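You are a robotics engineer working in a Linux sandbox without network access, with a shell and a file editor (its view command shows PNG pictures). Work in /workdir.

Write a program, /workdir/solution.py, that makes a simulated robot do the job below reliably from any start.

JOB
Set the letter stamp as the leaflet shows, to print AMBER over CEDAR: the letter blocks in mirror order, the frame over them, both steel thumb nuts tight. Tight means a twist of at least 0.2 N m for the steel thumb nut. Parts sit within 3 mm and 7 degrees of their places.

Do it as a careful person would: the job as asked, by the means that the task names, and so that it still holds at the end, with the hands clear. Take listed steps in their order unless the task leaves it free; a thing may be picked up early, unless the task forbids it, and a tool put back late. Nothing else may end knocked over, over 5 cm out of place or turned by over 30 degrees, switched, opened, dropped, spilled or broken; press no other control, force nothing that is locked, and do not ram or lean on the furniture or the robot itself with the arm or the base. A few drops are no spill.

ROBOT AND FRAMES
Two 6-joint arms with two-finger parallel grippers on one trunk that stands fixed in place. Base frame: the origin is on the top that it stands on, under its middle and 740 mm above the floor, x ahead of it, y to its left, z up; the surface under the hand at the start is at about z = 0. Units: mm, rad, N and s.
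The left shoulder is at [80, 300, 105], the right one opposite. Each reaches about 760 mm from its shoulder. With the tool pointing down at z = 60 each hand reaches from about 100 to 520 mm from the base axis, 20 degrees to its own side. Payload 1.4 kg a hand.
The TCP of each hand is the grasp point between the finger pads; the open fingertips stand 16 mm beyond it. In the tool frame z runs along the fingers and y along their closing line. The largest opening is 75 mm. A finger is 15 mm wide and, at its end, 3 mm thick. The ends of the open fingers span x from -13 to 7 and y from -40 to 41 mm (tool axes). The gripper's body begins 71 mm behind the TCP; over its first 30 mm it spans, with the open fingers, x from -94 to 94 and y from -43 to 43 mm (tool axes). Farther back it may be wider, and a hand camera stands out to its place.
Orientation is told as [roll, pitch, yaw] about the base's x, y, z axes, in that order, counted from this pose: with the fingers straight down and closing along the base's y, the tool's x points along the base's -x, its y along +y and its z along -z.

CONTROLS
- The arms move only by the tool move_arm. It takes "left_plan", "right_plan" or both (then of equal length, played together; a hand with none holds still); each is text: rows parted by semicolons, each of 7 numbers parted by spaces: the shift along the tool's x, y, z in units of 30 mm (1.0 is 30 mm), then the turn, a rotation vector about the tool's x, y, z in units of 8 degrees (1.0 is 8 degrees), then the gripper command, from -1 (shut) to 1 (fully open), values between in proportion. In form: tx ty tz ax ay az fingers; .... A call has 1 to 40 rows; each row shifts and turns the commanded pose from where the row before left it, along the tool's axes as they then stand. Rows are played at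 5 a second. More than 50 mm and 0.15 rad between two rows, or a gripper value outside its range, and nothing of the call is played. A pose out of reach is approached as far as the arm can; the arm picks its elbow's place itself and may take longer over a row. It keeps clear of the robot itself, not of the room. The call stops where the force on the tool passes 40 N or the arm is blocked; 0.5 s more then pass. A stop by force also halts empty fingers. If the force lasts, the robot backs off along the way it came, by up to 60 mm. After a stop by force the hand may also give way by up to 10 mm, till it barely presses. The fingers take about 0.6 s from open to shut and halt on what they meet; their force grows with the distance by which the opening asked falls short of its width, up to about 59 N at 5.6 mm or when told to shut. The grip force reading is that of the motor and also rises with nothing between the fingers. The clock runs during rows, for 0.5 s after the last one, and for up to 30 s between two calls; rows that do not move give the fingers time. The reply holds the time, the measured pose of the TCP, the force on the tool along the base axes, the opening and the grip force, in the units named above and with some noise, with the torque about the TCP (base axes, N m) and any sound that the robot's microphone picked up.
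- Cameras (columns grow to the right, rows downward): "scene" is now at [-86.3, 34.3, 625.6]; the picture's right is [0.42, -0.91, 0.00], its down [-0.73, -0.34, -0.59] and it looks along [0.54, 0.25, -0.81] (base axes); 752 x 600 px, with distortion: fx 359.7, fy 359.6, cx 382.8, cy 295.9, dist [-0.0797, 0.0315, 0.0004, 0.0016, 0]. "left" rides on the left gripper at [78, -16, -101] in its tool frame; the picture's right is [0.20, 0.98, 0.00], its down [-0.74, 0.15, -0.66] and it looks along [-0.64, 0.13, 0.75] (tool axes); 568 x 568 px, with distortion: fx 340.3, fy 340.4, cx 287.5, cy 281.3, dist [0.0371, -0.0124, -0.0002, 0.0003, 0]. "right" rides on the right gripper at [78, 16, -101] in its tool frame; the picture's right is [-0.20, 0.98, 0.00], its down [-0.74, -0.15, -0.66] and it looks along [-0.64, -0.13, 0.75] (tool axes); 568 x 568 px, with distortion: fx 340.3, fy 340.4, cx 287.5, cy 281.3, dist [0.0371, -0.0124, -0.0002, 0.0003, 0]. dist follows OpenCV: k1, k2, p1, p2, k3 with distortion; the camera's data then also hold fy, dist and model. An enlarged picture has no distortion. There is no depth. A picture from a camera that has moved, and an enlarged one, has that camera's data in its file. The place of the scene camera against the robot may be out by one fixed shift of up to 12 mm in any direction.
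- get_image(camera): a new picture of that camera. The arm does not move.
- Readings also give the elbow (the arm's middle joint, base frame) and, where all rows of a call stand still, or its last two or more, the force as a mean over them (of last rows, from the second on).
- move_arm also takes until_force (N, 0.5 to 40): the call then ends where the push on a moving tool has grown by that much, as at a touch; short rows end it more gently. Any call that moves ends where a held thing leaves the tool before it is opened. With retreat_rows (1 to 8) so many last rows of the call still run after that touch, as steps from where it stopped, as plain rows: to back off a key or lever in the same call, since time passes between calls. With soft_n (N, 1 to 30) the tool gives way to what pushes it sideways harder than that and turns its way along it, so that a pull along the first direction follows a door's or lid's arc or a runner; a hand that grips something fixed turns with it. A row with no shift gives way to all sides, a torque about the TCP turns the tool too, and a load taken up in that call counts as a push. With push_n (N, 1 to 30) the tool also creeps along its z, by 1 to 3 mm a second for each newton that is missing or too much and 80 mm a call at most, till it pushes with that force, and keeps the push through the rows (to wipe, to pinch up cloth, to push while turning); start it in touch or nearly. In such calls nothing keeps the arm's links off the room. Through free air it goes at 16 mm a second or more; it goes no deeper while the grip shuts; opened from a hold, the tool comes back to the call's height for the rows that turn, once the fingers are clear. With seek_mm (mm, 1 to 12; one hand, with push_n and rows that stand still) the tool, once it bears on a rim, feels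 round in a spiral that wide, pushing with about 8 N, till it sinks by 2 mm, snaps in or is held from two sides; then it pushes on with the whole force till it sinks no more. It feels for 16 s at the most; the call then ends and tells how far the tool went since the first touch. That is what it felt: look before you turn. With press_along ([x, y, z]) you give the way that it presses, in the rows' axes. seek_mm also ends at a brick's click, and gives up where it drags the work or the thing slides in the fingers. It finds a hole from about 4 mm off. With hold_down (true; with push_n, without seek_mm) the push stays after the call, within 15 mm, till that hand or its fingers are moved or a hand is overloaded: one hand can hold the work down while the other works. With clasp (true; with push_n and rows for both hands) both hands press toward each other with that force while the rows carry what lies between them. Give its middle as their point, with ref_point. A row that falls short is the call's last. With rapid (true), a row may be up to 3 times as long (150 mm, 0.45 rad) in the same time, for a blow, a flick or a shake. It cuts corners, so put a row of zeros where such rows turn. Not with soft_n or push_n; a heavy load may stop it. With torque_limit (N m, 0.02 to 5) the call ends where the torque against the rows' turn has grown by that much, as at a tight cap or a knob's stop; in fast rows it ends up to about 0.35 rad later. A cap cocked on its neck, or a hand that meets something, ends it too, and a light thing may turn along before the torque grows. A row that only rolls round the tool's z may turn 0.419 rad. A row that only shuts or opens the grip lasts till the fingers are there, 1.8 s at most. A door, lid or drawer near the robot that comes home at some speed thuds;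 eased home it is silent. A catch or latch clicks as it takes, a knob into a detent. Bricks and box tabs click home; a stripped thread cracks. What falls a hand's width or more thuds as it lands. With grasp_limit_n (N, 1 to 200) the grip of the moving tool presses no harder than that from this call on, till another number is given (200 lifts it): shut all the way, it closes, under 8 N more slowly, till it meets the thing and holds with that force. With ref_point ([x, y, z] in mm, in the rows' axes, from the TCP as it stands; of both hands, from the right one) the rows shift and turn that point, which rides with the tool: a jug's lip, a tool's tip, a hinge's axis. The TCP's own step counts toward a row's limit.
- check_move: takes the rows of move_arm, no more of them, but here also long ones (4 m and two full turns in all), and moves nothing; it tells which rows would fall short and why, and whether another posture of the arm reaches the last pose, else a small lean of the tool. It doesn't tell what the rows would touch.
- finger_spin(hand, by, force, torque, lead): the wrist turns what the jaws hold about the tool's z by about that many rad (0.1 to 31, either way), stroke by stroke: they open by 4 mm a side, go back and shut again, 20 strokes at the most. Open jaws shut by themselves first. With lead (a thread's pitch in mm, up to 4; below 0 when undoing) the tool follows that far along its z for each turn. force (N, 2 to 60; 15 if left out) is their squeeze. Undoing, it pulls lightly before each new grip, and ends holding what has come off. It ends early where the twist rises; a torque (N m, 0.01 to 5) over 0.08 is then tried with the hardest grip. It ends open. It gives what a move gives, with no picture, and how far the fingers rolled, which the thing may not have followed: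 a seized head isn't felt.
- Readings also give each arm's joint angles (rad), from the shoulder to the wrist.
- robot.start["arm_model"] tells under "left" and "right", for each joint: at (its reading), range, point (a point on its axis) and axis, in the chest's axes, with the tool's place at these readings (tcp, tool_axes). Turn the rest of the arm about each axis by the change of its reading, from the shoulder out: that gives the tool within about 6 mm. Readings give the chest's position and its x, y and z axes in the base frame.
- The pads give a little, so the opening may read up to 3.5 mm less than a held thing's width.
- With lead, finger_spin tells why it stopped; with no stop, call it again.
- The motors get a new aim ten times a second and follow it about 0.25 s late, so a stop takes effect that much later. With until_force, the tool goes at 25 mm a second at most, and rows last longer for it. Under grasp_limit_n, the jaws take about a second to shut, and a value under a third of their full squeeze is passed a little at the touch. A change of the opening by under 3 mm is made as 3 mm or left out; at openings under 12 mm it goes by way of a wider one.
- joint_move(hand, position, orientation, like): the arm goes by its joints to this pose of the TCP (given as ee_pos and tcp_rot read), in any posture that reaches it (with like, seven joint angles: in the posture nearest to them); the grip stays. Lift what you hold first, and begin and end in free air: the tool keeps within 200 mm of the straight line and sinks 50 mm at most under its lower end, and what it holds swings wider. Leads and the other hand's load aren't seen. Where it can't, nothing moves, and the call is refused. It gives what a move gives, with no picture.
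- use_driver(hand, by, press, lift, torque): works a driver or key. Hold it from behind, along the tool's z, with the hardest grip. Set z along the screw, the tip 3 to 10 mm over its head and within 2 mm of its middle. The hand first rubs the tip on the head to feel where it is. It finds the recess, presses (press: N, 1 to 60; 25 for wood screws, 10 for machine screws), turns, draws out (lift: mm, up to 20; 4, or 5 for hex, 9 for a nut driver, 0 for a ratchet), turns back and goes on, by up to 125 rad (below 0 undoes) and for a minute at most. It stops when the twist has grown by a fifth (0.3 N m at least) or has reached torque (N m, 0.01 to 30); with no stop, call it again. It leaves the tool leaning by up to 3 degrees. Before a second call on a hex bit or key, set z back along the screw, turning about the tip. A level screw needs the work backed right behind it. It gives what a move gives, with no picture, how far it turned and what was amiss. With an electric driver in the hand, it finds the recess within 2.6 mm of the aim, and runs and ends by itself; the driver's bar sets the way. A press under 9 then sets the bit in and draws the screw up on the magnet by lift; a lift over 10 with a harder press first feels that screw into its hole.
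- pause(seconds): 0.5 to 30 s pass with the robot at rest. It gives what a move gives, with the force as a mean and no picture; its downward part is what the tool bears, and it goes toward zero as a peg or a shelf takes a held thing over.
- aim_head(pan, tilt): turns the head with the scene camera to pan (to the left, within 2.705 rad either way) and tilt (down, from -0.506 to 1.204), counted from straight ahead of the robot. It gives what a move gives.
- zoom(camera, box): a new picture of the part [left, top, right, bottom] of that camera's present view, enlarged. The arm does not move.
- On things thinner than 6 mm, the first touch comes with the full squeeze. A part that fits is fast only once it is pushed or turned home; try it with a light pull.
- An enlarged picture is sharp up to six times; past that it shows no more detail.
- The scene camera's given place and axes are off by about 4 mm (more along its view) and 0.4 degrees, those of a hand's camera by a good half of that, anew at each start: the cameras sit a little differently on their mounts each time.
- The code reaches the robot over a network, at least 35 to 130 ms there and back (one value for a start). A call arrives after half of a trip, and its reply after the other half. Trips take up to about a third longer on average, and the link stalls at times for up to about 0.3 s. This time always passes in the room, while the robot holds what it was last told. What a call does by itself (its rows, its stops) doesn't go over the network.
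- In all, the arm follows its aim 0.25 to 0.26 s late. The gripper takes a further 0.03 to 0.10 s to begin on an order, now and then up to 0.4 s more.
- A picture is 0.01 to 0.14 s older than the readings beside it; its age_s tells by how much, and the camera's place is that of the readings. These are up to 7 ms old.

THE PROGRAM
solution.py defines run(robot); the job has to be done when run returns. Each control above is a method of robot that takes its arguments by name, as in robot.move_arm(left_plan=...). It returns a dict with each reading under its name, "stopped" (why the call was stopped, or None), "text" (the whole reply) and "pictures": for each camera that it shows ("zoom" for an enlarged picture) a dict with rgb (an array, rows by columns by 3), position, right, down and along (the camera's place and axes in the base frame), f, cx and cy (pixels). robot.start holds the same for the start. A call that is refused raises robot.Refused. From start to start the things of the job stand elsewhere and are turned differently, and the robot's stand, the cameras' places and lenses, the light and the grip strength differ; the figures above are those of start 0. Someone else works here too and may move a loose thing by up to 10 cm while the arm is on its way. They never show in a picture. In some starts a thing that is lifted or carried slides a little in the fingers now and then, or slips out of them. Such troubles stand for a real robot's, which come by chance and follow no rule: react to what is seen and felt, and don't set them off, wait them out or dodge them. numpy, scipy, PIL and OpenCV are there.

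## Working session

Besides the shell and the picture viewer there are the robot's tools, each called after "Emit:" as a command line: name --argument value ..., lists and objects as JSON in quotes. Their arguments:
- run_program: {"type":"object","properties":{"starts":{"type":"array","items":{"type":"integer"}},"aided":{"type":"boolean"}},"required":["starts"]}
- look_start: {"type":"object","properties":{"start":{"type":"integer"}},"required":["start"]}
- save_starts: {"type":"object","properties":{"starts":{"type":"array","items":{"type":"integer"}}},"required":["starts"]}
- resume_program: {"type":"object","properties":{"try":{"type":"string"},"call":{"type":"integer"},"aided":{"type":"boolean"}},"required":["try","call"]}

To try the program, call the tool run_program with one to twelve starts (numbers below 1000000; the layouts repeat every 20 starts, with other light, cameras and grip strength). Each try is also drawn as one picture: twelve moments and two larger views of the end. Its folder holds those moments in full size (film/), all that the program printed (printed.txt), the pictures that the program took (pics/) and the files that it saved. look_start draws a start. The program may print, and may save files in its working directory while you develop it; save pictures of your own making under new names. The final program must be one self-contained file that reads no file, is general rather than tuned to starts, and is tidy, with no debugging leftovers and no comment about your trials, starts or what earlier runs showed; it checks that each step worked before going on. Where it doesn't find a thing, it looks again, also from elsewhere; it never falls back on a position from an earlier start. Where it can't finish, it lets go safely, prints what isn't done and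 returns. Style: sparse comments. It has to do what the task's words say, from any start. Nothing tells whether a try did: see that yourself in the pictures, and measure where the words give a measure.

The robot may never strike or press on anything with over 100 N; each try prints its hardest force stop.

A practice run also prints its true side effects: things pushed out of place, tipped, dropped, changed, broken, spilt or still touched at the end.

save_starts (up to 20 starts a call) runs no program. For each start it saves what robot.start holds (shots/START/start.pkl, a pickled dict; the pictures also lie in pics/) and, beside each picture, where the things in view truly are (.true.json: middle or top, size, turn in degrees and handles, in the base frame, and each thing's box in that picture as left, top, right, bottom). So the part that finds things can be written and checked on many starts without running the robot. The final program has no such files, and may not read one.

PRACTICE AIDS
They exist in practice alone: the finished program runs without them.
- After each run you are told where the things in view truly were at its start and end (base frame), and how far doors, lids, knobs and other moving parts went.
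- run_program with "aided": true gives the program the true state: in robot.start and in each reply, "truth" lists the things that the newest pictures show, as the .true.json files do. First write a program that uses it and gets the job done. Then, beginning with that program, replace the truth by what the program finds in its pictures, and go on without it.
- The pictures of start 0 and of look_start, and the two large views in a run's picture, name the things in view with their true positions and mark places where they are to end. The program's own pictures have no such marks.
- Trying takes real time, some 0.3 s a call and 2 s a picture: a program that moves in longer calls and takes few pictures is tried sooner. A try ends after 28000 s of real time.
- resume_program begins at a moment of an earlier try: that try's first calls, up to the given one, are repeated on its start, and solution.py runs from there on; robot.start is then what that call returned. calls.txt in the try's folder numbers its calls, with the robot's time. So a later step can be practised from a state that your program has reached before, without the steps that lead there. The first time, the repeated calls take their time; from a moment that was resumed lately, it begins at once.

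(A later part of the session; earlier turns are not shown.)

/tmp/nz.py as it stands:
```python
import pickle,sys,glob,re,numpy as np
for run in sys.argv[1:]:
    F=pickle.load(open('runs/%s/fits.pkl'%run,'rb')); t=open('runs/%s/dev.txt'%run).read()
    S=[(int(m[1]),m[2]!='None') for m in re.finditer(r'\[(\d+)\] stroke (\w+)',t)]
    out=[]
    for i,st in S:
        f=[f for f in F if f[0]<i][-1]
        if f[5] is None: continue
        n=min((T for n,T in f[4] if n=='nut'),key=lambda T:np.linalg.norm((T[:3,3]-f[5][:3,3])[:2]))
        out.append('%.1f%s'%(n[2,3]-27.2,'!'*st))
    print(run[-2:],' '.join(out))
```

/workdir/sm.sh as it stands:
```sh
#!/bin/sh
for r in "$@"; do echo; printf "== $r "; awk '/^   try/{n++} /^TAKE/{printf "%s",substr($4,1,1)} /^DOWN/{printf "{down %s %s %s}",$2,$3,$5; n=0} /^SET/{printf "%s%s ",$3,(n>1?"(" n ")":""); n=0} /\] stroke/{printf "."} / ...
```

Emit:
run_program --starts '[77,78,79,80,81,82,83,84,85,86,87,88]'

```text
start 77: the program ran to its end; ended at 1736 s after 850 calls; force stops 0; side effects: none; picture: runs/063_start77/film.png
truly, at the start (base frame, mm): brass letter holder middle [146.0, -117.0, 21.0], turned 151.0 degrees; letter a middle [370.0, -6.0, 19.0], turned -85.0 degrees; letter a middle [373.0, -48.0, 19.0], turned -85.0 degrees; letter b middle [376.0, -90.0, 19.0], turned -85.0 degrees; letter c middle [380.0, -131.0, 19.0], turned -85.0 degrees; letter d middle [383.0, -173.0, 19.0], turned -85.0 degrees; letter e middle [386.0, -215.0, 19.0], turned -85.0 degrees; letter e middle [390.0, -257.0, 19.0], turned -85.0 degrees; letter m middle [333.0, -93.0, 19.0], turned -85.0 degrees; letter r middle [339.0, -177.0, 19.0], turned -85.0 degrees; letter r middle [343.0, -219.0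, 19.0], turned -85.0 degrees; locking frame middle [433.0, -67.0, 21.0], turned -85.0 degrees; steel thumb nut middle [442.0, -185.0, 14.0], turned 95.0 degrees; steel thumb nut middle [447.0, -242.0, 14.0], turned 95.0 degrees; letter t middle [346.0, -261.0, 19.0], turned -85.0 degrees; long divider middle [398.0, 190.0, 29.0], turned -90.0 degrees
truly, at the end (base frame, mm): brass letter holder middle [148.0, -112.0, 21.0], turned 146.0 degrees; letter a middle [170.0, -106.0, 25.0], turned 146.0 degrees; letter a middle [113.0, -109.0, 25.0], turned 146.0 degrees; letter b middle [138.0, -126.0, 25.0], turned 145.0 degrees; letter c middle [131.0, -80.0, 25.0], turned 146.0 degrees; letter d middle [157.0, -97.0, 25.0], turned 147.0 degrees; letter e middle [144.0, -89.0, 25.0], turned 146.0 degrees; letter e middle [151.0, -134.0, 25.0], turned 147.0 degrees; letter m middle [125.0, -117.0, 25.0], turned 146.0 degrees; letter r middle [164.0, -143.0, 25.0], turned 146.0 degrees; letter r middle [183.0, -115.0, 25.0], turned 146.0 degrees; locking frame middle [148.0, -112.0, 24.0], turned 147.0 degrees; steel thumb nut middle [201.0, -147.0, 35.0], turned 104.0 degrees; steel thumb nut middle [94.0, -77.0, 35.0], turned 73.0 degrees; mould pipe middle [253.0, -425.0, 50.0], turned -90.0 degrees; mould pipe middle [343.0, -425.0, 50.0], turned -90.0 degrees
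Done: the stamp is set and both nuts are tight.
calls 851 pics 290

start 78: the program ran to its end; ended at 1489 s after 719 calls; force stops 0; side effects: none; picture: runs/063_start78/film.png
truly, at the start (base frame, mm): brass letter holder middle [241.0, 24.0, 21.0], turned 72.0 degrees; letter a middle [403.0, 71.0, 19.0], turned -89.0 degrees; letter a middle [403.0, 29.0, 19.0], turned -89.0 degrees; letter b middle [403.0, -13.0, 19.0], turned -89.0 degrees; letter c middle [404.0, -55.0, 19.0], turned -89.0 degrees; letter d middle [404.0, -97.0, 19.0], turned -89.0 degrees; letter e middle [405.0, -139.0, 19.0], turned -89.0 degrees; letter e middle [405.0, -181.0, 19.0], turned -89.0 degrees; letter m middle [359.0, -13.0, 19.0], turned -89.0 degrees; letter r middle [360.0, -97.0, 19.0], turned -89.0 degrees; letter r middle [361.0, -139.0, 19.0], turned -89.0 degrees; locking frame middle [461.0, 6.0, 21.0], turned -89.0 degrees; steel thumb nut middle [462.0, -112.0, 14.0], turned 91.0 degrees; steel thumb nut middle [463.0, -170.0, 14.0], turned 91.0 degrees; mould pipe middle [433.0, -325.0, 50.0], turned -90.0 degrees; mould pipe middle [343.0, -325.0, 50.0], turned -90.0 degrees
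truly, at the end (base frame, mm): brass letter holder middle [243.0, 23.0, 21.0], turned 74.0 degrees; letter a middle [254.0, 4.0, 25.0], turned 74.0 degrees; letter a middle [235.0, 58.0, 25.0], turned 74.0 degrees; letter b middle [226.0, 28.0, 25.0], turned 74.0 degrees; letter c middle [268.0, 48.0, 25.0], turned 74.0 degrees; letter d middle [259.0, 19.0, 25.0], turned 73.0 degrees; letter e middle [264.0, 34.0, 25.0], turned 74.0 degrees; letter e middle [222.0, 13.0, 25.0], turned 74.0 degrees; letter m middle [231.0, 43.0, 25.0], turned 74.0 degrees; letter r middle [250.0, -11.0, 25.0], turned 73.0 degrees; letter r middle [218.0, -2.0, 25.0], turned 74.0 degrees; locking frame middle [243.0, 23.0, 24.0], turned -106.0 degrees; steel thumb nut middle [261.0, 85.0, 35.0], turned -125.0 degrees; steel thumb nut middle [225.0, -38.0, 35.0], turned 86.0 degrees; mould pipe middle [253.0, -325.0, 50.0], turned -90.0 degrees; mould pipe middle [343.0, -325.0, 50.0], turned -90.0 degrees
Done: the stamp is set and both nuts are tight.
calls 720 pics 282

start 79: the program ran to its end; ended at 2290 s after 1168 calls; force stops 0; side effects: none; picture: runs/063_start79/film.png
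truly, at the start (base frame, mm): brass letter holder middle [92.0, 133.0, 21.0], turned 31.0 degrees; letter a middle [327.0, 158.0, 19.0], turned -92.0 degrees; letter a middle [325.0, 116.0, 19.0], turned -92.0 degrees; letter b middle [324.0, 74.0, 19.0], turned -92.0 degrees; letter c middle [322.0, 32.0, 19.0], turned -92.0 degrees; letter d middle [320.0, -10.0, 19.0], turned -92.0 degrees; letter e middle [319.0, -52.0, 19.0], turned -92.0 degrees; letter e middle [317.0, -94.0, 19.0], turned -92.0 degrees; letter m middle [280.0, 76.0, 19.0], turned -92.0 degrees; letter r middle [276.0, -8.0, 19.0], turned -92.0 degrees; letter r middle [275.0, -50.0, 19.0], turned -92.0 degrees; locking frame middle [382.0, 90.0, 21.0], turned -92.0 degrees; steel thumb nut middle [378.0, -28.0, 14.0], turned 88.0 degrees; steel thumb nut middle [376.0, -86.0, 14.0], turned 88.0 degrees; end cup middle [373.0, -260.0, 11.0], turned -90.0 degrees; mould pipe middle [383.0, -175.0, 50.0], turned -90.0 degrees
truly, at the end (base frame, mm): brass letter holder middle [91.0, 133.0, 21.0], turned 31.0 degrees; letter a middle [110.0, 164.0, 25.0], turned 31.0 degrees; letter a middle [87.0, 111.0, 25.0], turned 31.0 degrees; letter b middle [82.0, 148.0, 25.0], turned 31.0 degrees; letter c middle [127.0, 135.0, 25.0], turned 31.0 degrees; letter d middle [100.0, 119.0, 25.0], turned 31.0 degrees; letter e middle [69.0, 140.0, 25.0], turned 31.0 degrees; letter e middle [114.0, 127.0, 25.0], turned 31.0 degrees; letter m middle [96.0, 156.0, 25.0], turned 31.0 degrees; letter r middle [56.0, 131.0, 25.0], turned 31.0 degrees; letter r middle [73.0, 102.0, 25.0], turned 31.0 degrees; locking frame middle [91.0, 132.0, 24.0], turned -149.0 degrees; steel thumb nut middle [36.0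, 100.0, 35.0], turned 127.0 degrees; steel thumb nut middle [146.0, 166.0, 35.0], turned -173.0 degrees; cross divider middle [246.0, 440.0, 29.0], turned -90.0 degrees; cross divider middle [280.0, 440.0, 29.0], turned -90.0 degrees
Looking again: something is in the way to the letter E
Done: the stamp is set and both nuts are tight.
calls 1169 pics 402

start 80: the program ran to its end; ended at 1152 s after 565 calls; force stops 0; side effects: none; picture: runs/063_start80/film.png
truly, at the start (base frame, mm): brass letter holder middle [258.0, 111.0, 21.0], turned -88.0 degrees; letter a middle [396.0, 174.0, 19.0], turned -91.0 degrees; letter a middle [395.0, 132.0, 19.0], turned -91.0 degrees; letter b middle [395.0, 90.0, 19.0], turned -91.0 degrees; letter c middle [394.0, 48.0, 19.0], turned -91.0 degrees; letter d middle [393.0, 6.0, 19.0], turned -91.0 degrees; letter e middle [392.0, -36.0, 19.0], turned -91.0 degrees; letter e middle [391.0, -78.0, 19.0], turned -91.0 degrees; letter m middle [351.0, 91.0, 19.0], turned -91.0 degrees; letter r middle [349.0, 7.0, 19.0], turned -91.0 degrees; letter r middle [348.0, -35.0, 19.0], turned -91.0 degrees; locking frame middle [453.0, 107.0, 21.0], turned -91.0 degrees; steel thumb nut middle [451.0, -11.0, 14.0], turned 89.0 degrees; steel thumb nut middle [450.0, -69.0, 14.0], turned 89.0 degrees; mould pipe middle [433.0, -225.0, 50.0], turned -90.0 degrees; mould pipe middle [343.0, -225.0, 50.0], turned -90.0 degrees
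truly, at the end (base frame, mm): brass letter holder middle [258.0, 111.0, 21.0], turned -89.0 degrees; letter a middle [276.0, 80.0, 25.0], turned -88.0 degrees; letter a middle [241.0, 126.0, 25.0], turned -89.0 degrees; letter b middle [275.0, 112.0, 25.0], turned -88.0 degrees; letter c middle [242.0, 80.0, 25.0], turned -89.0 degrees; letter d middle [241.0, 111.0, 25.0], turned -87.0 degrees; letter e middle [275.0, 127.0, 25.0], turned -88.0 degrees; letter e middle [242.0, 95.0, 25.0], turned -89.0 degrees; letter m middle [276.0, 96.0, 25.0], turned -88.0 degrees; letter r middle [275.0, 143.0, 25.0], turned -88.0 degrees; letter r middle [241.0, 142.0, 25.0], turned -88.0 degrees; locking frame middle [259.0, 111.0, 24.0], turned -88.0 degrees; steel thumb nut middle [257.0, 175.0, 35.0], turned 65.0 degrees; steel thumb nut middle [260.0, 48.0, 35.0], turned 99.0 degrees; cross divider middle [262.0, 390.0, 29.0], turned -90.0 degrees; cross divider middle [228.0, 390.0, 29.0], turned -90.0 degrees
Looking again: the left hand stopped: stopped in row 11 (left hand): the held thing left the tool; the commanded pose is now 
Done: the stamp is set and both nuts are tight.
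calls 566 pics 215

start 81: the program ran to its end; ended at 1249 s after 554 calls; force stops 0; side effects: none; picture: runs/063_start81/film.png
truly, at the start (base frame, mm): brass letter holder middle [199.0, -12.0, 21.0], turned 132.0 degrees; letter a middle [399.0, 49.0, 19.0], turned -87.0 degrees; letter a middle [401.0, 7.0, 19.0], turned -87.0 degrees; letter b middle [403.0, -35.0, 19.0], turned -87.0 degrees; letter c middle [406.0, -77.0, 19.0], turned -87.0 degrees; letter d middle [408.0, -118.0, 19.0], turned -87.0 degrees; letter e middle [410.0, -160.0, 19.0], turned -87.0 degrees; letter e middle [412.0, -202.0, 19.0], turned -87.0 degrees; letter m middle [359.0, -37.0, 19.0], turned -87.0 degrees; letter r middle [364.0, -121.0, 19.0], turned -87.0 degrees; letter r middle [366.0, -163.0, 19.0], turned -87.0 degrees; locking frame middle [460.0, -14.0, 21.0], turned -87.0 degrees; steel thumb nut middle [466.0, -132.0, 14.0], turned 93.0 degrees; steel thumb nut middle [469.0, -189.0, 14.0], turned 93.0 degrees; mould pipe middle [433.0, -325.0, 50.0], turned -90.0 degrees; long divider middle [398.0, 290.0, 29.0], turned -90.0 degrees
truly, at the end (base frame, mm): brass letter holder middle [200.0, -12.0, 21.0], turned 130.0 degrees; letter a middle [223.0, -12.0, 25.0], turned 130.0 degrees; letter a middle [166.0, 1.0, 25.0], turned 131.0 degrees; letter b middle [187.0, -23.0, 25.0], turned 131.0 degrees; letter c middle [193.0, 23.0, 25.0], turned 130.0 degrees; letter d middle [213.0, 0.0, 25.0], turned 131.0 degrees; letter e middle [203.0, 11.0, 25.0], turned 131.0 degrees; letter e middle [197.0, -34.0, 25.0], turned 130.0 degrees; letter m middle [177.0, -11.0, 25.0], turned 130.0 degrees; letter r middle [207.0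, -46.0, 25.0], turned 130.0 degrees; letter r middle [233.0, -24.0, 25.0], turned 130.0 degrees; locking frame middle [200.0, -12.0, 24.0], turned -49.0 degrees; steel thumb nut middle [241.0, -60.0, 35.0], turned 85.0 degrees; steel thumb nut middle [158.0, 37.0, 35.0], turned 84.0 degrees; mould pipe middle [253.0, -325.0, 50.0], turned -90.0 degrees; mould pipe middle [343.0, -325.0, 50.0], turned -90.0 degrees
Done: the stamp is set and both nuts are tight.
calls 555 pics 198

start 82: the program ran to its end; ended at 1558 s after 735 calls; force stops 0; side effects: none; picture: runs/063_start82/film.png
truly, at the start (base frame, mm): brass letter holder middle [262.0, 91.0, 21.0], turned 94.0 degrees; letter a middle [406.0, 76.0, 19.0], turned -90.0 degrees; letter a middle [406.0, 34.0, 19.0], turned -90.0 degrees; letter b middle [406.0, -8.0, 19.0], turned -90.0 degrees; letter c middle [406.0, -50.0, 19.0], turned -90.0 degrees; letter d middle [406.0, -92.0, 19.0], turned -90.0 degrees; letter e middle [406.0, -134.0, 19.0], turned -90.0 degrees; letter e middle [406.0, -176.0, 19.0], turned -90.0 degrees; letter m middle [362.0, -8.0, 19.0], turned -90.0 degrees; letter r middle [362.0, -92.0, 19.0], turned -90.0 degrees; letter r middle [362.0, -134.0, 19.0], turned -90.0 degrees; locking frame middle [464.0, 10.0, 21.0], turned -90.0 degrees; steel thumb nut middle [464.0, -108.0, 14.0], turned 90.0 degrees; steel thumb nut middle [464.0, -166.0, 14.0], turned 90.0 degrees; mould pipe middle [433.0, -325.0, 50.0], turned -90.0 degrees; mould pipe middle [343.0, -325.0, 50.0], turned -90.0 degrees
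truly, at the end (base frame, mm): brass letter holder middle [262.0, 91.0, 21.0], turned 94.0 degrees; letter a middle [280.0, 77.0, 25.0], turned 94.0 degrees; letter a middle [243.0, 120.0, 25.0], turned 94.0 degrees; letter b middle [245.0, 90.0, 25.0], turned 95.0 degrees; letter c middle [277.0, 123.0, 25.0], turned 94.0 degrees; letter d middle [279.0, 92.0, 25.0], turned 94.0 degrees; letter e middle [278.0, 108.0, 25.0], turned 94.0 degrees; letter e middle [247.0, 74.0, 25.0], turned 94.0 degrees; letter m middle [244.0, 105.0, 25.0], turned 94.0 degrees; letter r middle [282.0, 61.0, 25.0], turned 94.0 degrees; letter r middle [248.0, 58.0, 25.0], turned 95.0 degrees; locking frame middle [262.0, 91.0, 24.0], turned -85.0 degrees; steel thumb nut middle [257.0, 155.0, 35.0], turned 74.0 degrees; steel thumb nut middle [267.0, 27.0, 35.0], turned 6.0 degrees; mould pipe middle [253.0, -325.0, 50.0], turned -90.0 degrees; mould pipe middle [343.0, -325.0, 50.0], turned -90.0 degrees
Done: the stamp is set and both nuts are tight.
calls 736 pics 275

start 83: the program ran to its end; ended at 1530 s after 694 calls; force stops 0; side effects: none; picture: runs/063_start83/film.png
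truly, at the start (base frame, mm): brass letter holder middle [164.0, 40.0, 21.0], turned 113.0 degrees; letter a middle [332.0, 184.0, 19.0], turned -74.0 degrees; letter a middle [343.0, 144.0, 19.0], turned -74.0 degrees; letter b middle [355.0, 104.0, 19.0], turned -74.0 degrees; letter c middle [367.0, 63.0, 19.0], turned -74.0 degrees; letter d middle [378.0, 23.0, 19.0], turned -74.0 degrees; letter e middle [390.0, -17.0, 19.0], turned -74.0 degrees; letter e middle [402.0, -58.0, 19.0], turned -74.0 degrees; letter m middle [313.0, 91.0, 19.0], turned -74.0 degrees; letter r middle [336.0, 11.0, 19.0], turned -74.0 degrees; letter r middle [348.0, -30.0, 19.0], turned -74.0 degrees; locking frame middle [406.0, 137.0, 21.0], turned -74.0 degrees; steel thumb nut middle [439.0, 24.0, 14.0], turned 106.0 degrees; steel thumb nut middle [455.0, -32.0, 14.0], turned 106.0 degrees; mould pipe middle [433.0, -225.0, 50.0], turned -90.0 degrees; mould pipe middle [343.0, -225.0, 50.0], turned -90.0 degrees
truly, at the end (base frame, mm): brass letter holder middle [163.0, 40.0, 21.0], turned 113.0 degrees; letter a middle [185.0, 32.0, 25.0], turned 113.0 degrees; letter a middle [135.0, 62.0, 25.0], turned 114.0 degrees; letter b middle [148.0, 33.0, 25.0], turned 114.0 degrees; letter c middle [167.0, 75.0, 25.0], turned 113.0 degrees; letter d middle [179.0, 47.0, 25.0], turned 114.0 degrees; letter e middle [154.0, 19.0, 25.0], turned 113.0 degrees; letter e middle [173.0, 61.0, 25.0], turned 113.0 degrees; letter m middle [142.0, 47.0, 25.0], turned 113.0 degrees; letter r middle [160.0, 5.0, 25.0], turned 114.0 degrees; letter r middle [192.0, 18.0, 25.0], turned 113.0 degrees; locking frame middle [164.0, 40.0, 24.0], turned -67.0 degrees; steel thumb nut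 middle [189.0, -19.0, 35.0], turned 75.0 degrees; steel thumb nut middle [138.0, 99.0, 35.0], turned 77.0 degrees; cross divider middle [262.0, 390.0, 29.0], turned -90.0 degrees; cross divider middle [228.0, 390.0, 29.0], turned -90.0 degrees
Done: the stamp is set and both nuts are tight.
calls 695 pics 263

start 84: the program ran to its end; ended at 1583 s after 755 calls; force stops 0; side effects: none; picture: runs/063_start84/film.png
truly, at the start (base frame, mm): brass letter holder middle [156.0, -15.0, 21.0], turned 126.0 degrees; letter a middle [358.0, 88.0, 19.0], turned -82.0 degrees; letter a middle [364.0, 46.0, 19.0], turned -82.0 degrees; letter b middle [370.0, 4.0, 19.0], turned -82.0 degrees; letter c middle [375.0, -37.0, 19.0], turned -82.0 degrees; letter d middle [381.0, -79.0, 19.0], turned -82.0 degrees; letter e middle [387.0, -120.0, 19.0], turned -82.0 degrees; letter e middle [392.0, -162.0, 19.0], turned -82.0 degrees; letter m middle [326.0, -1.0, 19.0], turned -82.0 degrees; letter r middle [337.0, -85.0, 19.0], turned -82.0 degrees; letter r middle [343.0, -126.0, 19.0], turned -82.0 degrees; locking frame middle [425.0, 30.0, 21.0], turned -82.0 degrees; steel thumb nut middle [441.0, -87.0, 14.0], turned 98.0 degrees; steel thumb nut middle [448.0, -144.0, 14.0], turned 98.0 degrees; mould pipe middle [433.0, -325.0, 50.0], turned -90.0 degrees; mould pipe middle [343.0, -325.0, 50.0], turned -90.0 degrees
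truly, at the end (base frame, mm): brass letter holder middle [156.0, -15.0, 21.0], turned 126.0 degrees; letter a middle [179.0, -18.0, 25.0], turned 126.0 degrees; letter a middle [124.0, 0.0, 25.0], turned 126.0 degrees; letter b middle [142.0, -25.0, 25.0], turned 126.0 degrees; letter c middle [151.0, 20.0, 25.0], turned 126.0 degrees; letter d middle [169.0, -5.0, 25.0], turned 126.0 degrees; letter e middle [152.0, -38.0, 25.0], turned 126.0 degrees; letter e middle [161.0, 8.0, 25.0], turned 126.0 degrees; letter m middle [133.0, -12.0, 25.0], turned 126.0 degrees; letter r middle [188.0, -30.0, 25.0], turned 126.0 degrees; letter r middle [161.0, -50.0, 25.0], turned 126.0 degrees; locking frame middle [156.0, -15.0, 24.0], turned -54.0 degrees; steel thumb nut middle [118.0, 37.0, 35.0], turned -36.0 degrees; steel thumb nut middle [193.0, -67.0, 35.0], turned 86.0 degrees; mould pipe middle [253.0, -325.0, 50.0], turned -90.0 degrees; cross divider middle [262.0, 290.0, 29.0], turned -90.0 degrees
Done: the stamp is set and both nuts are tight.
calls 756 pics 277

start 85: the program ran to its end; ended at 1490 s after 728 calls; force stops 0; side effects: none; picture: runs/063_start85/film.png
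truly, at the start (base frame, mm): brass letter holder middle [156.0, -19.0, 21.0], turned 158.0 degrees; letter a middle [347.0, 151.0, 19.0], turned -84.0 degrees; letter a middle [352.0, 109.0, 19.0], turned -84.0 degrees; letter b middle [357.0, 67.0, 19.0], turned -84.0 degrees; letter c middle [361.0, 26.0, 19.0], turned -84.0 degrees; letter d middle [366.0, -16.0, 19.0], turned -84.0 degrees; letter e middle [370.0, -58.0, 19.0], turned -84.0 degrees; letter e middle [375.0, -100.0, 19.0], turned -84.0 degrees; letter m middle [313.0, 63.0, 19.0], turned -84.0 degrees; letter r middle [322.0, -21.0, 19.0], turned -84.0 degrees; letter r middle [327.0, -63.0, 19.0], turned -84.0 degrees; locking frame middle [412.0, 92.0, 21.0], turned -84.0 degrees; steel thumb nut middle [425.0, -26.0, 14.0], turned 96.0 degrees; steel thumb nut middle [431.0, -83.0, 14.0], turned 96.0 degrees; mould pipe middle [433.0, -225.0, 50.0], turned -90.0 degrees; mould pipe middle [343.0, -225.0, 50.0], turned -90.0 degrees
truly, at the end (base frame, mm): brass letter holder middle [156.0, -18.0, 21.0], turned 158.0 degrees; letter a middle [177.0, -8.0, 25.0], turned 158.0 degrees; letter a middle [121.0, -22.0, 25.0], turned 158.0 degrees; letter b middle [150.0, -34.0, 25.0], turned 158.0 degrees; letter c middle [133.0, 10.0, 25.0], turned 158.0 degrees; letter d middle [162.0, -2.0, 25.0], turned 158.0 degrees; letter e middle [148.0, 3.0, 25.0], turned 158.0 degrees; letter e middle [164.0, -40.0, 25.0], turned 158.0 degrees; letter m middle [135.0, -28.0, 25.0], turned 157.0 degrees; letter r middle [178.0, -46.0, 25.0], turned 158.0 degrees; letter r middle [191.0, -14.0, 25.0], turned 158.0 degrees; locking frame middle [156.0, -18.0, 24.0], turned -22.0 degrees; steel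 thumb nut middle [215.0, -42.0, 35.0], turned 14.0 degrees; steel thumb nut middle [96.0, 6.0, 35.0], turned 12.0 degrees; cross divider middle [228.0, 390.0, 29.0], turned -90.0 degrees; cross divider middle [262.0, 390.0, 29.0], turned -90.0 degrees
Done: the stamp is set and both nuts are tight.
calls 729 pics 253

start 86: the program ran to its end; ended at 1142 s after 554 calls; force stops 0; side effects: none; picture: runs/063_start86/film.png
truly, at the start (base frame, mm): brass letter holder middle [167.0, 106.0, 21.0], turned -126.0 degrees; letter a middle [348.0, 341.0, 19.0], turned -91.0 degrees; letter a middle [347.0, 299.0, 19.0], turned -91.0 degrees; letter b middle [346.0, 257.0, 19.0], turned -91.0 degrees; letter c middle [345.0, 215.0, 19.0], turned -91.0 degrees; letter d middle [344.0, 173.0, 19.0], turned -91.0 degrees; letter e middle [343.0, 131.0, 19.0], turned -91.0 degrees; letter e middle [342.0, 89.0, 19.0], turned -91.0 degrees; letter m middle [302.0, 258.0, 19.0], turned -91.0 degrees; letter r middle [300.0, 174.0, 19.0], turned -91.0 degrees; letter r middle [299.0, 132.0, 19.0], turned -91.0 degrees; locking frame middle [404.0, 274.0, 21.0], turned -91.0 degrees; steel thumb nut middle [401.0, 156.0, 14.0], turned 89.0 degrees; steel thumb nut middle [400.0, 98.0, 14.0], turned 89.0 degrees; letter l middle [303.0, 300.0, 19.0], turned -91.0 degrees; letter k middle [304.0, 342.0, 19.0], turned -91.0 degrees
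truly, at the end (base frame, mm): brass letter holder middle [167.0, 106.0, 21.0], turned -126.0 degrees; letter a middle [162.0, 128.0, 25.0], turned -127.0 degrees; letter a middle [162.0, 70.0, 25.0], turned -126.0 degrees; letter b middle [180.0, 96.0, 25.0], turned -126.0 degrees; letter c middle [134.0, 90.0, 25.0], turned -126.0 degrees; letter d middle [153.0, 116.0, 25.0], turned -126.0 degrees; letter e middle [144.0, 103.0, 25.0], turned -127.0 degrees; letter e middle [190.0, 109.0, 25.0], turned -127.0 degrees; letter m middle [171.0, 83.0, 25.0], turned -127.0 degrees; letter r middle [199.0, 121.0, 25.0], turned -127.0 degrees; letter r middle [171.0, 141.0, 25.0], turned -126.0 degrees; locking frame middle [167.0, 106.0, 24.0], turned -126.0 degrees; steel thumb nut middle [205.0, 157.0, 35.0], turned 62.0 degrees; steel thumb nut middle [129.0, 54.0, 35.0], turned 56.0 degrees; letter k middle [304.0, 342.0, 19.0], turned -91.0 degrees; letter l middle [303.0, 300.0, 19.0], turned -91.0 degrees
Looking again: the nut is not where it was
Done: the stamp is set and both nuts are tight.
calls 555 pics 209

start 87: the program ran to its end; ended at 1214 s after 567 calls; force stops 0; side effects: none; picture: runs/063_start87/film.png
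truly, at the start (base frame, mm): brass letter holder middle [200.0, 49.0, 21.0], turned 5.0 degrees; letter a middle [386.0, 133.0, 19.0], turned -86.0 degrees; letter a middle [389.0, 91.0, 19.0], turned -86.0 degrees; letter b middle [392.0, 49.0, 19.0], turned -86.0 degrees; letter c middle [395.0, 7.0, 19.0], turned -86.0 degrees; letter d middle [398.0, -34.0, 19.0], turned -86.0 degrees; letter e middle [400.0, -76.0, 19.0], turned -86.0 degrees; letter e middle [403.0, -118.0, 19.0], turned -86.0 degrees; letter m middle [348.0, 46.0, 19.0], turned -86.0 degrees; letter r middle [354.0, -38.0, 19.0], turned -86.0 degrees; letter r middle [357.0, -79.0, 19.0], turned -86.0 degrees; locking frame middle [448.0, 71.0, 21.0], turned -86.0 degrees; steel thumb nut middle [456.0, -46.0, 14.0], turned 94.0 degrees; steel thumb nut middle [461.0, -104.0, 14.0], turned 94.0 degrees; mould pipe middle [433.0, -225.0, 50.0], turned -90.0 degrees; mould pipe middle [343.0, -225.0, 50.0], turned -90.0 degrees
truly, at the end (base frame, mm): brass letter holder middle [200.0, 49.0, 21.0], turned 5.0 degrees; letter a middle [230.0, 69.0, 25.0], turned 4.0 degrees; letter a middle [186.0, 30.0, 25.0], turned 4.0 degrees; letter b middle [199.0, 65.0, 25.0], turned 5.0 degrees; letter c middle [233.0, 34.0, 25.0], turned 5.0 degrees; letter d middle [202.0, 32.0, 25.0], turned 4.0 degrees; letter e middle [184.0, 65.0, 25.0], turned 5.0 degrees; letter e middle [217.0, 33.0, 25.0], turned 5.0 degrees; letter m middle [215.0, 67.0, 25.0], turned 4.0 degrees; letter r middle [168.0, 63.0, 25.0], turned 5.0 degrees; letter r middle [170.0, 29.0, 25.0], turned 4.0 degrees; locking frame middle [200.0, 49.0, 24.0], turned -175.0 degrees; steel thumb nut middle [137.0, 44.0, 35.0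], turned 78.0 degrees; steel thumb nut middle [264.0, 54.0, 35.0], turned 82.0 degrees; cross divider middle [262.0, 390.0, 29.0], turned -90.0 degrees; cross divider middle [228.0, 390.0, 29.0], turned -90.0 degrees
Looking again: the nut is not where it was
Done: the stamp is set and both nuts are tight.
calls 568 pics 203

start 88: the program ran to its end; ended at 1545 s after 780 calls; force stops 0; side effects: none; picture: runs/063_start88/film.png
truly, at the start (base frame, mm): brass letter holder middle [207.0, 205.0, 21.0], turned 92.0 degrees; letter a middle [363.0, 269.0, 19.0], turned -93.0 degrees; letter a middle [360.0, 227.0, 19.0], turned -93.0 degrees; letter b middle [358.0, 186.0, 19.0], turned -93.0 degrees; letter c middle [356.0, 144.0, 19.0], turned -93.0 degrees; letter d middle [353.0, 102.0, 19.0], turned -93.0 degrees; letter e middle [351.0, 60.0, 19.0], turned -93.0 degrees; letter e middle [348.0, 18.0, 19.0], turned -93.0 degrees; letter m middle [314.0, 188.0, 19.0], turned -93.0 degrees; letter r middle [309.0, 104.0, 19.0], turned -93.0 degrees; letter r middle [307.0, 62.0, 19.0], turned -93.0 degrees; locking frame middle [417.0, 200.0, 21.0], turned -93.0 degrees; steel thumb nut middle [410.0, 82.0, 14.0], turned 87.0 degrees; steel thumb nut middle [407.0, 24.0, 14.0], turned 87.0 degrees; letter k middle [319.0, 272.0, 19.0], turned -93.0 degrees; letter l middle [317.0, 230.0, 19.0], turned -93.0 degrees
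truly, at the end (base frame, mm): brass letter holder middle [206.0, 206.0, 21.0], turned 93.0 degrees; letter a middle [224.0, 191.0, 25.0], turned 93.0 degrees; letter a middle [188.0, 236.0, 25.0], turned 93.0 degrees; letter b middle [190.0, 205.0, 25.0], turned 93.0 degrees; letter c middle [222.0, 238.0, 25.0], turned 93.0 degrees; letter d middle [224.0, 207.0, 25.0], turned 93.0 degrees; letter e middle [190.0, 189.0, 25.0], turned 93.0 degrees; letter e middle [223.0, 222.0, 25.0], turned 93.0 degrees; letter m middle [189.0, 220.0, 25.0], turned 93.0 degrees; letter r middle [191.0, 174.0, 25.0], turned 93.0 degrees; letter r middle [225.0, 175.0, 25.0], turned 93.0 degrees; locking frame middle [207.0, 205.0, 24.0], turned 93.0 degrees; steel thumb nut middle [210.0, 142.0, 35.0], turned 103.0 degrees; steel thumb nut middle [203.0, 270.0, 35.0], turned -140.0 degrees; letter k middle [319.0, 272.0, 19.0], turned -93.0 degrees; letter l middle [317.0, 230.0, 19.0], turned -93.0 degrees
Done: the stamp is set and both nuts are tight.
calls 781 pics 255
```

```bash
cd /workdir && ./sm.sh $(ls runs | grep ^063_) ; ./py /tmp/nz.py $(ls runs | grep -E "^063_start") 2>&1 | cut -c1-330
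```

```text
== 063_start77 rR rE rB rM rA rC rE rD rA rR rframe frame rnut .............................................
     STOP 620 stopped in row 4 (right hand): the torque grew by the amount asked; the commanded pose is now the m
.T rnut ......................
     STOP 821 stopped in row 3 (right hand): the torque grew by the amount asked; the commanded pose is now the m
.T 
   PRINT 850 Done: the stamp is set and both nuts are tight.

== 063_start78 l{down 21 A 0.0}lA l{down 60 M 0.0}lM r{down 103 B 0.0}rB rE rR r{down 196 C 0.0}rC rE r{down 261 D 0.0}rD r{down 300 A 0.0}r{down 326 A 4.1}rA r{down 362 R 0.0}rR rframe frame rnut .............
     STOP 543 stopped in row 10 (right hand): the torque grew by the amount asked; the commanded pose is now the 
.T rnut(2) .............
     STOP 687 stopped in row 8 (left hand): the torque grew by the amount asked; the commanded pose is now the me
.T 
   PRINT 719 Done: the stamp is set and both nuts are tight.

== 063_start79 lA(2) lM lB rE(2) lR(4) lC l
   PRINT 233 Looking again: something is in the way to the letter E
rE lD lA r{down 331 R 0.0}l{down 363 R 4.2}lR(2) lframe frame lnut .............................................
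     STOP 725 stopped in row 4 (left hand): the torque grew by the amount asked; the commanded pose is now the me
.T l{down 827 nut 1.7}lnut(6) .............................................
     STOP 1139 stopped in row 7 (left hand): the torque grew by the amount asked; the commanded pose is now the m
.T 
   PRINT 1168 Done: the stamp is set and both nuts are tight.

== 063_start80 lA lM lB lE lR lC lE(3) lD lA lR lframe frame l
     STOP 293 stopped in row 11 (left hand): the held thing left the tool; the commanded pose is now the measured

   PRINT 293 Looking again: the left hand stopped: stopped in row 11 (left hand): the held thing left the tool; t
lnut ..............
     STOP 409 stopped in row 13 (left hand): the torque grew by the amount asked; the commanded pose is now the m
.T rnut .............
     STOP 531 stopped in row 8 (right hand): the torque grew by the amount asked; the commanded pose is now the m
.T 
   PRINT 565 Done: the stamp is set and both nuts are tight.

== 063_start81 rR rE rB rM r{down 112 A 0.0}rA rR rA rD rE rC rframe frame rnut .............
     STOP 397 stopped in row 9 (right hand): the torque grew by the amount asked; the commanded pose is now the m
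.T rnut ..............
     STOP 520 stopped in row 7 (right hand): the torque grew by the amount asked; the commanded pose is now the m
.T 
   PRINT 554 Done: the stamp is set and both nuts are tight.

== 063_start82 l{down 21 A 0.0}lA l{down 56 M 0.0}lM r{down 99 B 0.0}rB rE rR r{down 192 C 0.0}rC rE r{down 259 D 0.0}rD l{down 302 A 0.0}lA r{down 341 R 0.0}rR rframe(2) frame rnut .............
     STOP 531 stopped in row 18 (right hand): the torque grew by the amount asked; the commanded pose is now the 
.T rnut .......................
     STOP 703 stopped in row 5 (left hand): the torque grew by the amount asked; the commanded pose is now the me
.T 
   PRINT 735 Done: the stamp is set and both nuts are tight.

== 063_start83 rR(2) rE l{down 91 B 0.0}lB l{down 131 M 0.0}lM l{down 167 A 0.0}lA l{down 202 C 0.0}lC rE rD l{down 295 A 0.0}l{down 311 A 0.0}lA rR(2) lframe frame lnut .............
     STOP 521 stopped in row 17 (right hand): the torque grew by the amount asked; the commanded pose is now the 
.T lnut ..............
     STOP 658 stopped in row 15 (right hand): the torque grew by the amount asked; the commanded pose is now the 
.T 
   PRINT 694 Done: the stamp is set and both nuts are tight.

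== 063_start84 rR(2) rE(3) r{down 93 B 0.0}rB r{down 133 M 0.0}rM l{down 180 A 0.0}lA rR l{down 247 A 0.0}lA rD rE r{down 337 C 0.0}rC lframe frame rnut .............
     STOP 523 stopped in row 10 (right hand): the torque grew by the amount asked; the commanded pose is now the 
.T rnut ............................T 
   PRINT 755 Done: the stamp is set and both nuts are tight.

== 063_start85 rR rE rB rM r{down 117 A 0.0}rA rR l{down 192 A 0.0}lA rD rE rC lframe frame lnut .............
     STOP 451 stopped in row 17 (left hand): the torque grew by the amount asked; the commanded pose is now the m
.T rnut ...................................
     STOP 692 stopped in row 3 (right hand): the torque grew by the amount asked; the commanded pose is now the m
.T 
   PRINT 728 Done: the stamp is set and both nuts are tight.

== 063_start86 lA lM lB lE lR lR lA lD lE lC lframe frame lnut .............
     STOP 381 stopped in row 7 (left hand): the torque grew by the amount asked; the commanded pose is now the me
.T l
   PRINT 407 Looking again: the nut is not where it was
lnut ..............
     STOP 526 stopped in row 14 (left hand): the torque grew by the amount asked; the commanded pose is now the m
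.T 
   PRINT 554 Done: the stamp is set and both nuts are tight.

== 063_start87 lA lM lB lE lR lC lE lD lA lR lframe frame l
   PRINT 255 Looking again: the nut is not where it was
rnut ........................
     STOP 421 stopped in row 7 (right hand): the torque grew by the amount asked; the commanded pose is now the m
.T rnut .............
     STOP 540 stopped in row 9 (right hand): the torque grew by the amount asked; the commanded pose is now the m
.T 
   PRINT 567 Done: the stamp is set and both nuts are tight.

== 063_start88 lR l{down 53 E 0.0}lE lB lM lA lC(2) lE lD lA lR lframe frame lnut ...............
     STOP 432 stopped in row 15 (left hand): the torque grew by the amount asked; the commanded pose is now the m
.T lnut ..................................................
     STOP 746 stopped in row 4 (left hand): the torque grew by the amount asked; the commanded pose is now the me
.T 
   PRINT 780 Done: the stamp is set and both nuts are tight.

77 6.6 6.7 6.5 6.3 6.3 5.9 5.8 5.8 5.6 5.5 5.2 5.3 5.3 5.1 4.9 4.8 4.6 4.5 4.3 4.3 3.9 3.9 3.8 3.7 3.6 3.4 3.2 3.2 2.8 2.8 2.8 2.6 2.5 2.3 2.2 2.1 1.9 1.7 1.6 1.5 1.4 1.2 1.2 1.0 0.9 0.6! 7.4 7.5 7.3 7.2 6.9 6.2 5.9 5.8 5.7 5.6 5.0 4.9 4.7 4.5 4.2 4.0 4.0 3.8 3.5 3.1 2.9 2.3 2.3!
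78 7.0 7.0 6.3 6.0 5.8 5.4 4.4 4.3 3.9 3.5 3.1 2.5 2.1 0.9! 7.0 6.9 6.5 6.0 5.6 5.2 4.2 4.2 3.3 3.2 2.9 2.4 2.0 1.2!
79 7.8 7.7 7.6 7.4 7.3 7.2 6.8 6.8 6.6 6.6 6.6 6.3 6.0 5.9 5.9 5.8 5.6 5.4 5.1 5.2 5.0 4.9 4.8 4.7 4.4 4.4 4.3 4.2 3.9 3.8 3.7 3.6 3.4 3.3 3.3 3.1 2.9 2.8 2.5 2.5 2.4 2.2 2.1 1.8 1.7 1.6! 5.4 5.4 5.4 5.3 5.1 5.0 4.8 4.8 4.6 4.4 4.3 4.2 4.1 3.9 3.9 3.7 3.5 3.3 3.2 3.1 2.9 2.8 2.6 2.5 2.4 2.2 2.2 2.0 1.8 1.6 1.6 1.5 1.5 1.3 1.2 0.
80 6.7 6.8 6.5 6.1 5.5 5.1 4.4 3.5 3.5 3.1 2.7 2.3 1.4 1.4 1.1! 7.0 6.7 6.8 6.3 5.8 5.4 4.9 4.4 4.0 3.5 3.1 2.7 1.8 1.8!
81 7.3 7.3 6.7 6.3 5.9 5.4 4.9 4.4 3.9 3.1 3.1 2.8 2.4 1.6! 8.3 7.7 7.7 7.4 7.0 6.6 6.2 5.8 5.4 4.9 4.5 4.1 3.7 3.3 2.3!
82 4.9 5.0 5.6 5.6 5.3 4.9 4.4 4.1 3.7 2.8 2.8 2.4 1.5 1.5! 6.6 6.6 6.4 6.1 5.8 5.5 5.3 5.0 4.5 4.5 4.2 3.7 3.6 3.4 3.1 2.9 2.7 2.4 2.1 1.8 1.6 1.3 1.1 0.9!
83 6.4 6.5 5.9 5.8 5.4 5.0 4.6 4.2 3.8 3.4 2.9 2.4 2.1 1.6! 6.5 6.1 6.2 5.7 5.3 5.0 4.5 4.1 3.9 3.4 2.9 2.3 1.8 1.7 1.4!
84 6.0 6.3 5.9 5.4 5.0 4.6 4.1 3.7 3.3 2.7 2.3 1.9 1.4 0.5! 6.7 6.7 6.8 6.5 6.3 6.1 5.9 5.7 5.4 5.0 5.0 4.8 4.6 4.3 4.2 3.7 3.7 3.5 3.2 2.8 2.8 2.6 2.5 2.0 2.0 1.8 1.6 1.1
85 6.8 6.5 6.6 6.1 5.1 5.1 4.8 4.2 3.8 2.9 3.0 2.0 2.0 1.6! 6.3 6.3 6.3 6.0 6.0 5.8 5.6 5.4 5.3 5.1 5.0 4.8 4.6 4.4 4.2 4.0 3.8 3.7 3.5 3.4 3.2 3.0 2.8 2.6 2.3 2.2 2.1 2.0 1.8 1.7 1.5 1.3 1.1 0.9 0.7 0.4!
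86 6.9 6.7 6.2 5.5 5.4 4.9 4.4 3.5 3.4 3.0 2.5 1.7 1.6 1.4! 6.2 6.1 5.8 5.4 4.9 4.6 4.1 3.3 3.2 2.8 2.5 2.0 1.6 1.2 0.7!
87 6.5 6.5 6.2 6.0 5.8 5.6 5.4 5.1 4.9 4.6 4.4 4.1 3.9 3.7 3.4 3.2 2.9 2.7 2.5 2.2 2.0 1.8 1.6 1.3 0.8! 5.7 5.8 5.4 4.8 4.4 4.0 3.5 3.0 2.6 2.1 1.7 0.9 0.9 0.4!
88 6.7 6.7 6.4 6.0 5.7 5.3 4.9 4.5 4.0 3.8 3.3 2.9 2.6 2.2 1.8 1.4! 6.8 6.9 6.8 6.8 6.6 6.5 6.4 6.2 6.2 6.0 5.9 5.8 5.7 5.6 5.3 5.3 5.2 5.1 5.0 4.8 4.7 4.6 4.5 4.3 4.2 4.0 4.0 3.8 3.8 3.7 3.5 3.3 3.3 3.2 3.1 3.0 2.7 2.7 2.6 2.4 2.4 2.2 2.2 2.0 1.9 1.7 1.6 1.3 1.4 1.3 1.2!
```

```bash
cd /workdir && grep -E "twist|stroke" runs/063_start84/dev.txt | tail -22; cat ex.sh; ./ex.sh 063_start86 395 425 200; echo; ./ex.sh 063_start87 245 275 200
```

```text
  [685] stroke None [1.5, 3.3, -0.1] 0.05 24.6
  [690] stroke None [1.1, 0.9, -2.0] 0.06 24.4
  [695] stroke None [3.2, 2.7, -2.2] 0.07 24.8
  [702] stroke None [1.4, 3.4, -0.1] 0.02 24.1
  [707] stroke None [1.8, 2.3, -0.4] 0.02 24.8
  [712] stroke None [1.4, 0.7, -1.5] 0.05 24.6
  [717] stroke None [1.6, 3.3, 0.7] 0.05 24.4
  [724] stroke None [0.4, 1.9, 0.3] 0.21 24.1
  [729] twist 0.26
  [730] twist 0.33
  [731] twist 0.25
  [732] twist 0.24
  [733] twist 0.22
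  [734] twist 0.12
  [735] twist 0.13
  [736] twist 0.18
  [737] twist 0.29
  [738] twist 0.34
  [739] twist 0.43
  [740] twist 0.41
  [741] twist 0.47
  [742] twist 0.52
#!/bin/sh
# ex.sh run from to : log lines of these calls
awk -v a=$2 -v b=$3 '{ if (match($0,/\[[0-9]+\]/) && RSTART<4) n=substr($0,RSTART+1,RLENGTH-2)+0; else if ($1 ~ /^(RIGHT|TAKE|SET|PRINT|DOWN|TIGHT|STOP)$/) n=$2+0; if (n>=a && n<=b) print }' runs/$1/dev.txt | grep -v "\] seat [0-9] " | sed 's/array//g; s/np.float64//g; s/  */ /g; s/(the readings.*//; s/([(]*\[/[/g; s/\[ /[/g' | cut -c1-${4:-130}
 [395] twist 0.15
 [396] twist 0.19
 [397] twist 0.28
 [398] twist 0.28
 [399] twist 0.36
 [400] twist 0.42
 [401] twist 0.38
 [402] twist 0.45
 [403] twist 0.5
TIGHT 405
TAKE 405 nut left lean 7
 [407] sight left tray [-1.01, -0.27, -0.6 , -0.13, -0.11, 0.4 ]), 0.89, 107) 0.1
PRINT 407 Looking again: the nut is not where it was
 [415] sight head tray [0.09, 0.01, -0.08, -0.03, -0.18, -0.04]), 0.98, 230) 0.2
 [416] sight head holder [0.24, 0.67, -0.96, 0.23, 0.46, -0.21]), 0.88, 650) 0.9
 [416] seat 10 frame True [0.3 0.14 -0.68 0.23 0.24 0.09] 0.95 333 
 [416] seat 11 nut True [0.03 -0.13 0.45 0.15 0.16 -0. ] 0.84 60 
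 [417] gather REBMARADECfnLPK {'nut': 1}
 [418] gather REBMARADECfnLPKTn {}
 survey R(201.1,115.1,12.0,-126) E(192.3,103.0,12.0,-126) B(183.0,90.4,12.0,-126) M(173.8,77.7,12.0,-126) A(164.6,65.1,12.0,-126) R(173.3,135.4,12.0,-126) A(164.5,122.7,12.0,-126) D(155.3,110.2,12.0,-
 [421] sight left tray [-0.08, 0.79, -0.05, 0.16, 0.24, 0.2 ]), 0.94, 132) 0.1
TAKE 421 nut left lean 0
 [423] sight left tray [-0.93, -0.61, 0.24, -0.14, -0.16, 0.12]), 0.92, 173) 0.1
 [423] find nut [-0.04 -0.01 0. 0. -0. -0. ] 0.1
 [425] sight left tray [0.12, 0.29, -0.04, -0.02, -0.05, 0.07]), 0.91, 162) 0.1
 [425] find nut [0.05 -0.02 0. -0. 0. -0.05] 0.1
 [425] settled [-0.21 -0.07 0.49 0.11 -0.11 0.08]

 [247] sight left holder [-0.78, -0.03, -1.03, 0.07, 0.01, -0.13]), 0.95, 177) 0.1
 [249] sight left holder [-0.51, 0.12, -0.05, 0.03, 0.02, -0.04]), 0.93, 173) 0.1
 [249] settled [-0.16 -0.46 0.75 0.15 0.04 -0.32]
 [253] sight left holder [-0.59, -0.11, 0.18, 0.03, -0. , -0.13]), 0.93, 180) 0.1
 [253] seat 10 frame True [-0.28 0.18 0.1 0.07 -0.22 0.14] 0.98 207 
SET 253 frame
TAKE 253 nut left lean 21
 [255] sight left tray [-0.65, 0.43, -0.53, 0.17, 0.26, 0.11]), 0.98, 74) 0.1
PRINT 255 Looking again: the nut is not where it was
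 [263] sight head tray [0.03, -0.05, 0.33, 0.12, -0.21, 0.04]), 0.97, 208) 0.2
 [264] sight head holder [-1.08, -0.16, -0.17, 0.05, 0.32, 0.18]), 0.9, 555) 0.3
 [264] seat 10 frame True [-0.44 0.07 0.71 0.02 0.29 0.16] 0.99 335 
 [265] gather REBMARADECfLPK {'nut': 2}
 [266] gather REBMARADECfLPKTnn {}
 survey R(154.0,63.5,12.0,6) E(169.6,65.0,12.0,6) B(185.1,66.5,12.0,6) M(200.7,68.1,12.0,6) A(216.2,69.6,12.0,6) R(157.4,29.6,12.0,6) A(172.9,31.1,12.0,6) D(188.5,32.6,12.0,6) E(204.0,34.2,12.0,6) C(2
 [268] sight right tray [13.43, 8.44, 4.8 , 2.06, -1.74, 0.71]), 0.93, 156) 0.4
TAKE 268 nut right lean 0
 [270] sight right tray [-0.29, 0.11, -0.16, -0.05, -0.05, 0.01]), 0.89, 130) 0.1
 [270] find nut [0.15 0.18 0. -0. -0. 0. ] 0.1
 [270] settled [1.16 0.22 0.33 0.09 0.03 0.22]
 [272] grip 24.8 True
 [273] sight right tray [-0.44, -0.34, -0.06, 0.08, -0.01, 0.07]), 0.89, 99) 0.1
 [274] in_hand nut standing [-0.47 -0.14 -0.06 -0. 0.01 0. ] 0.85 45
```

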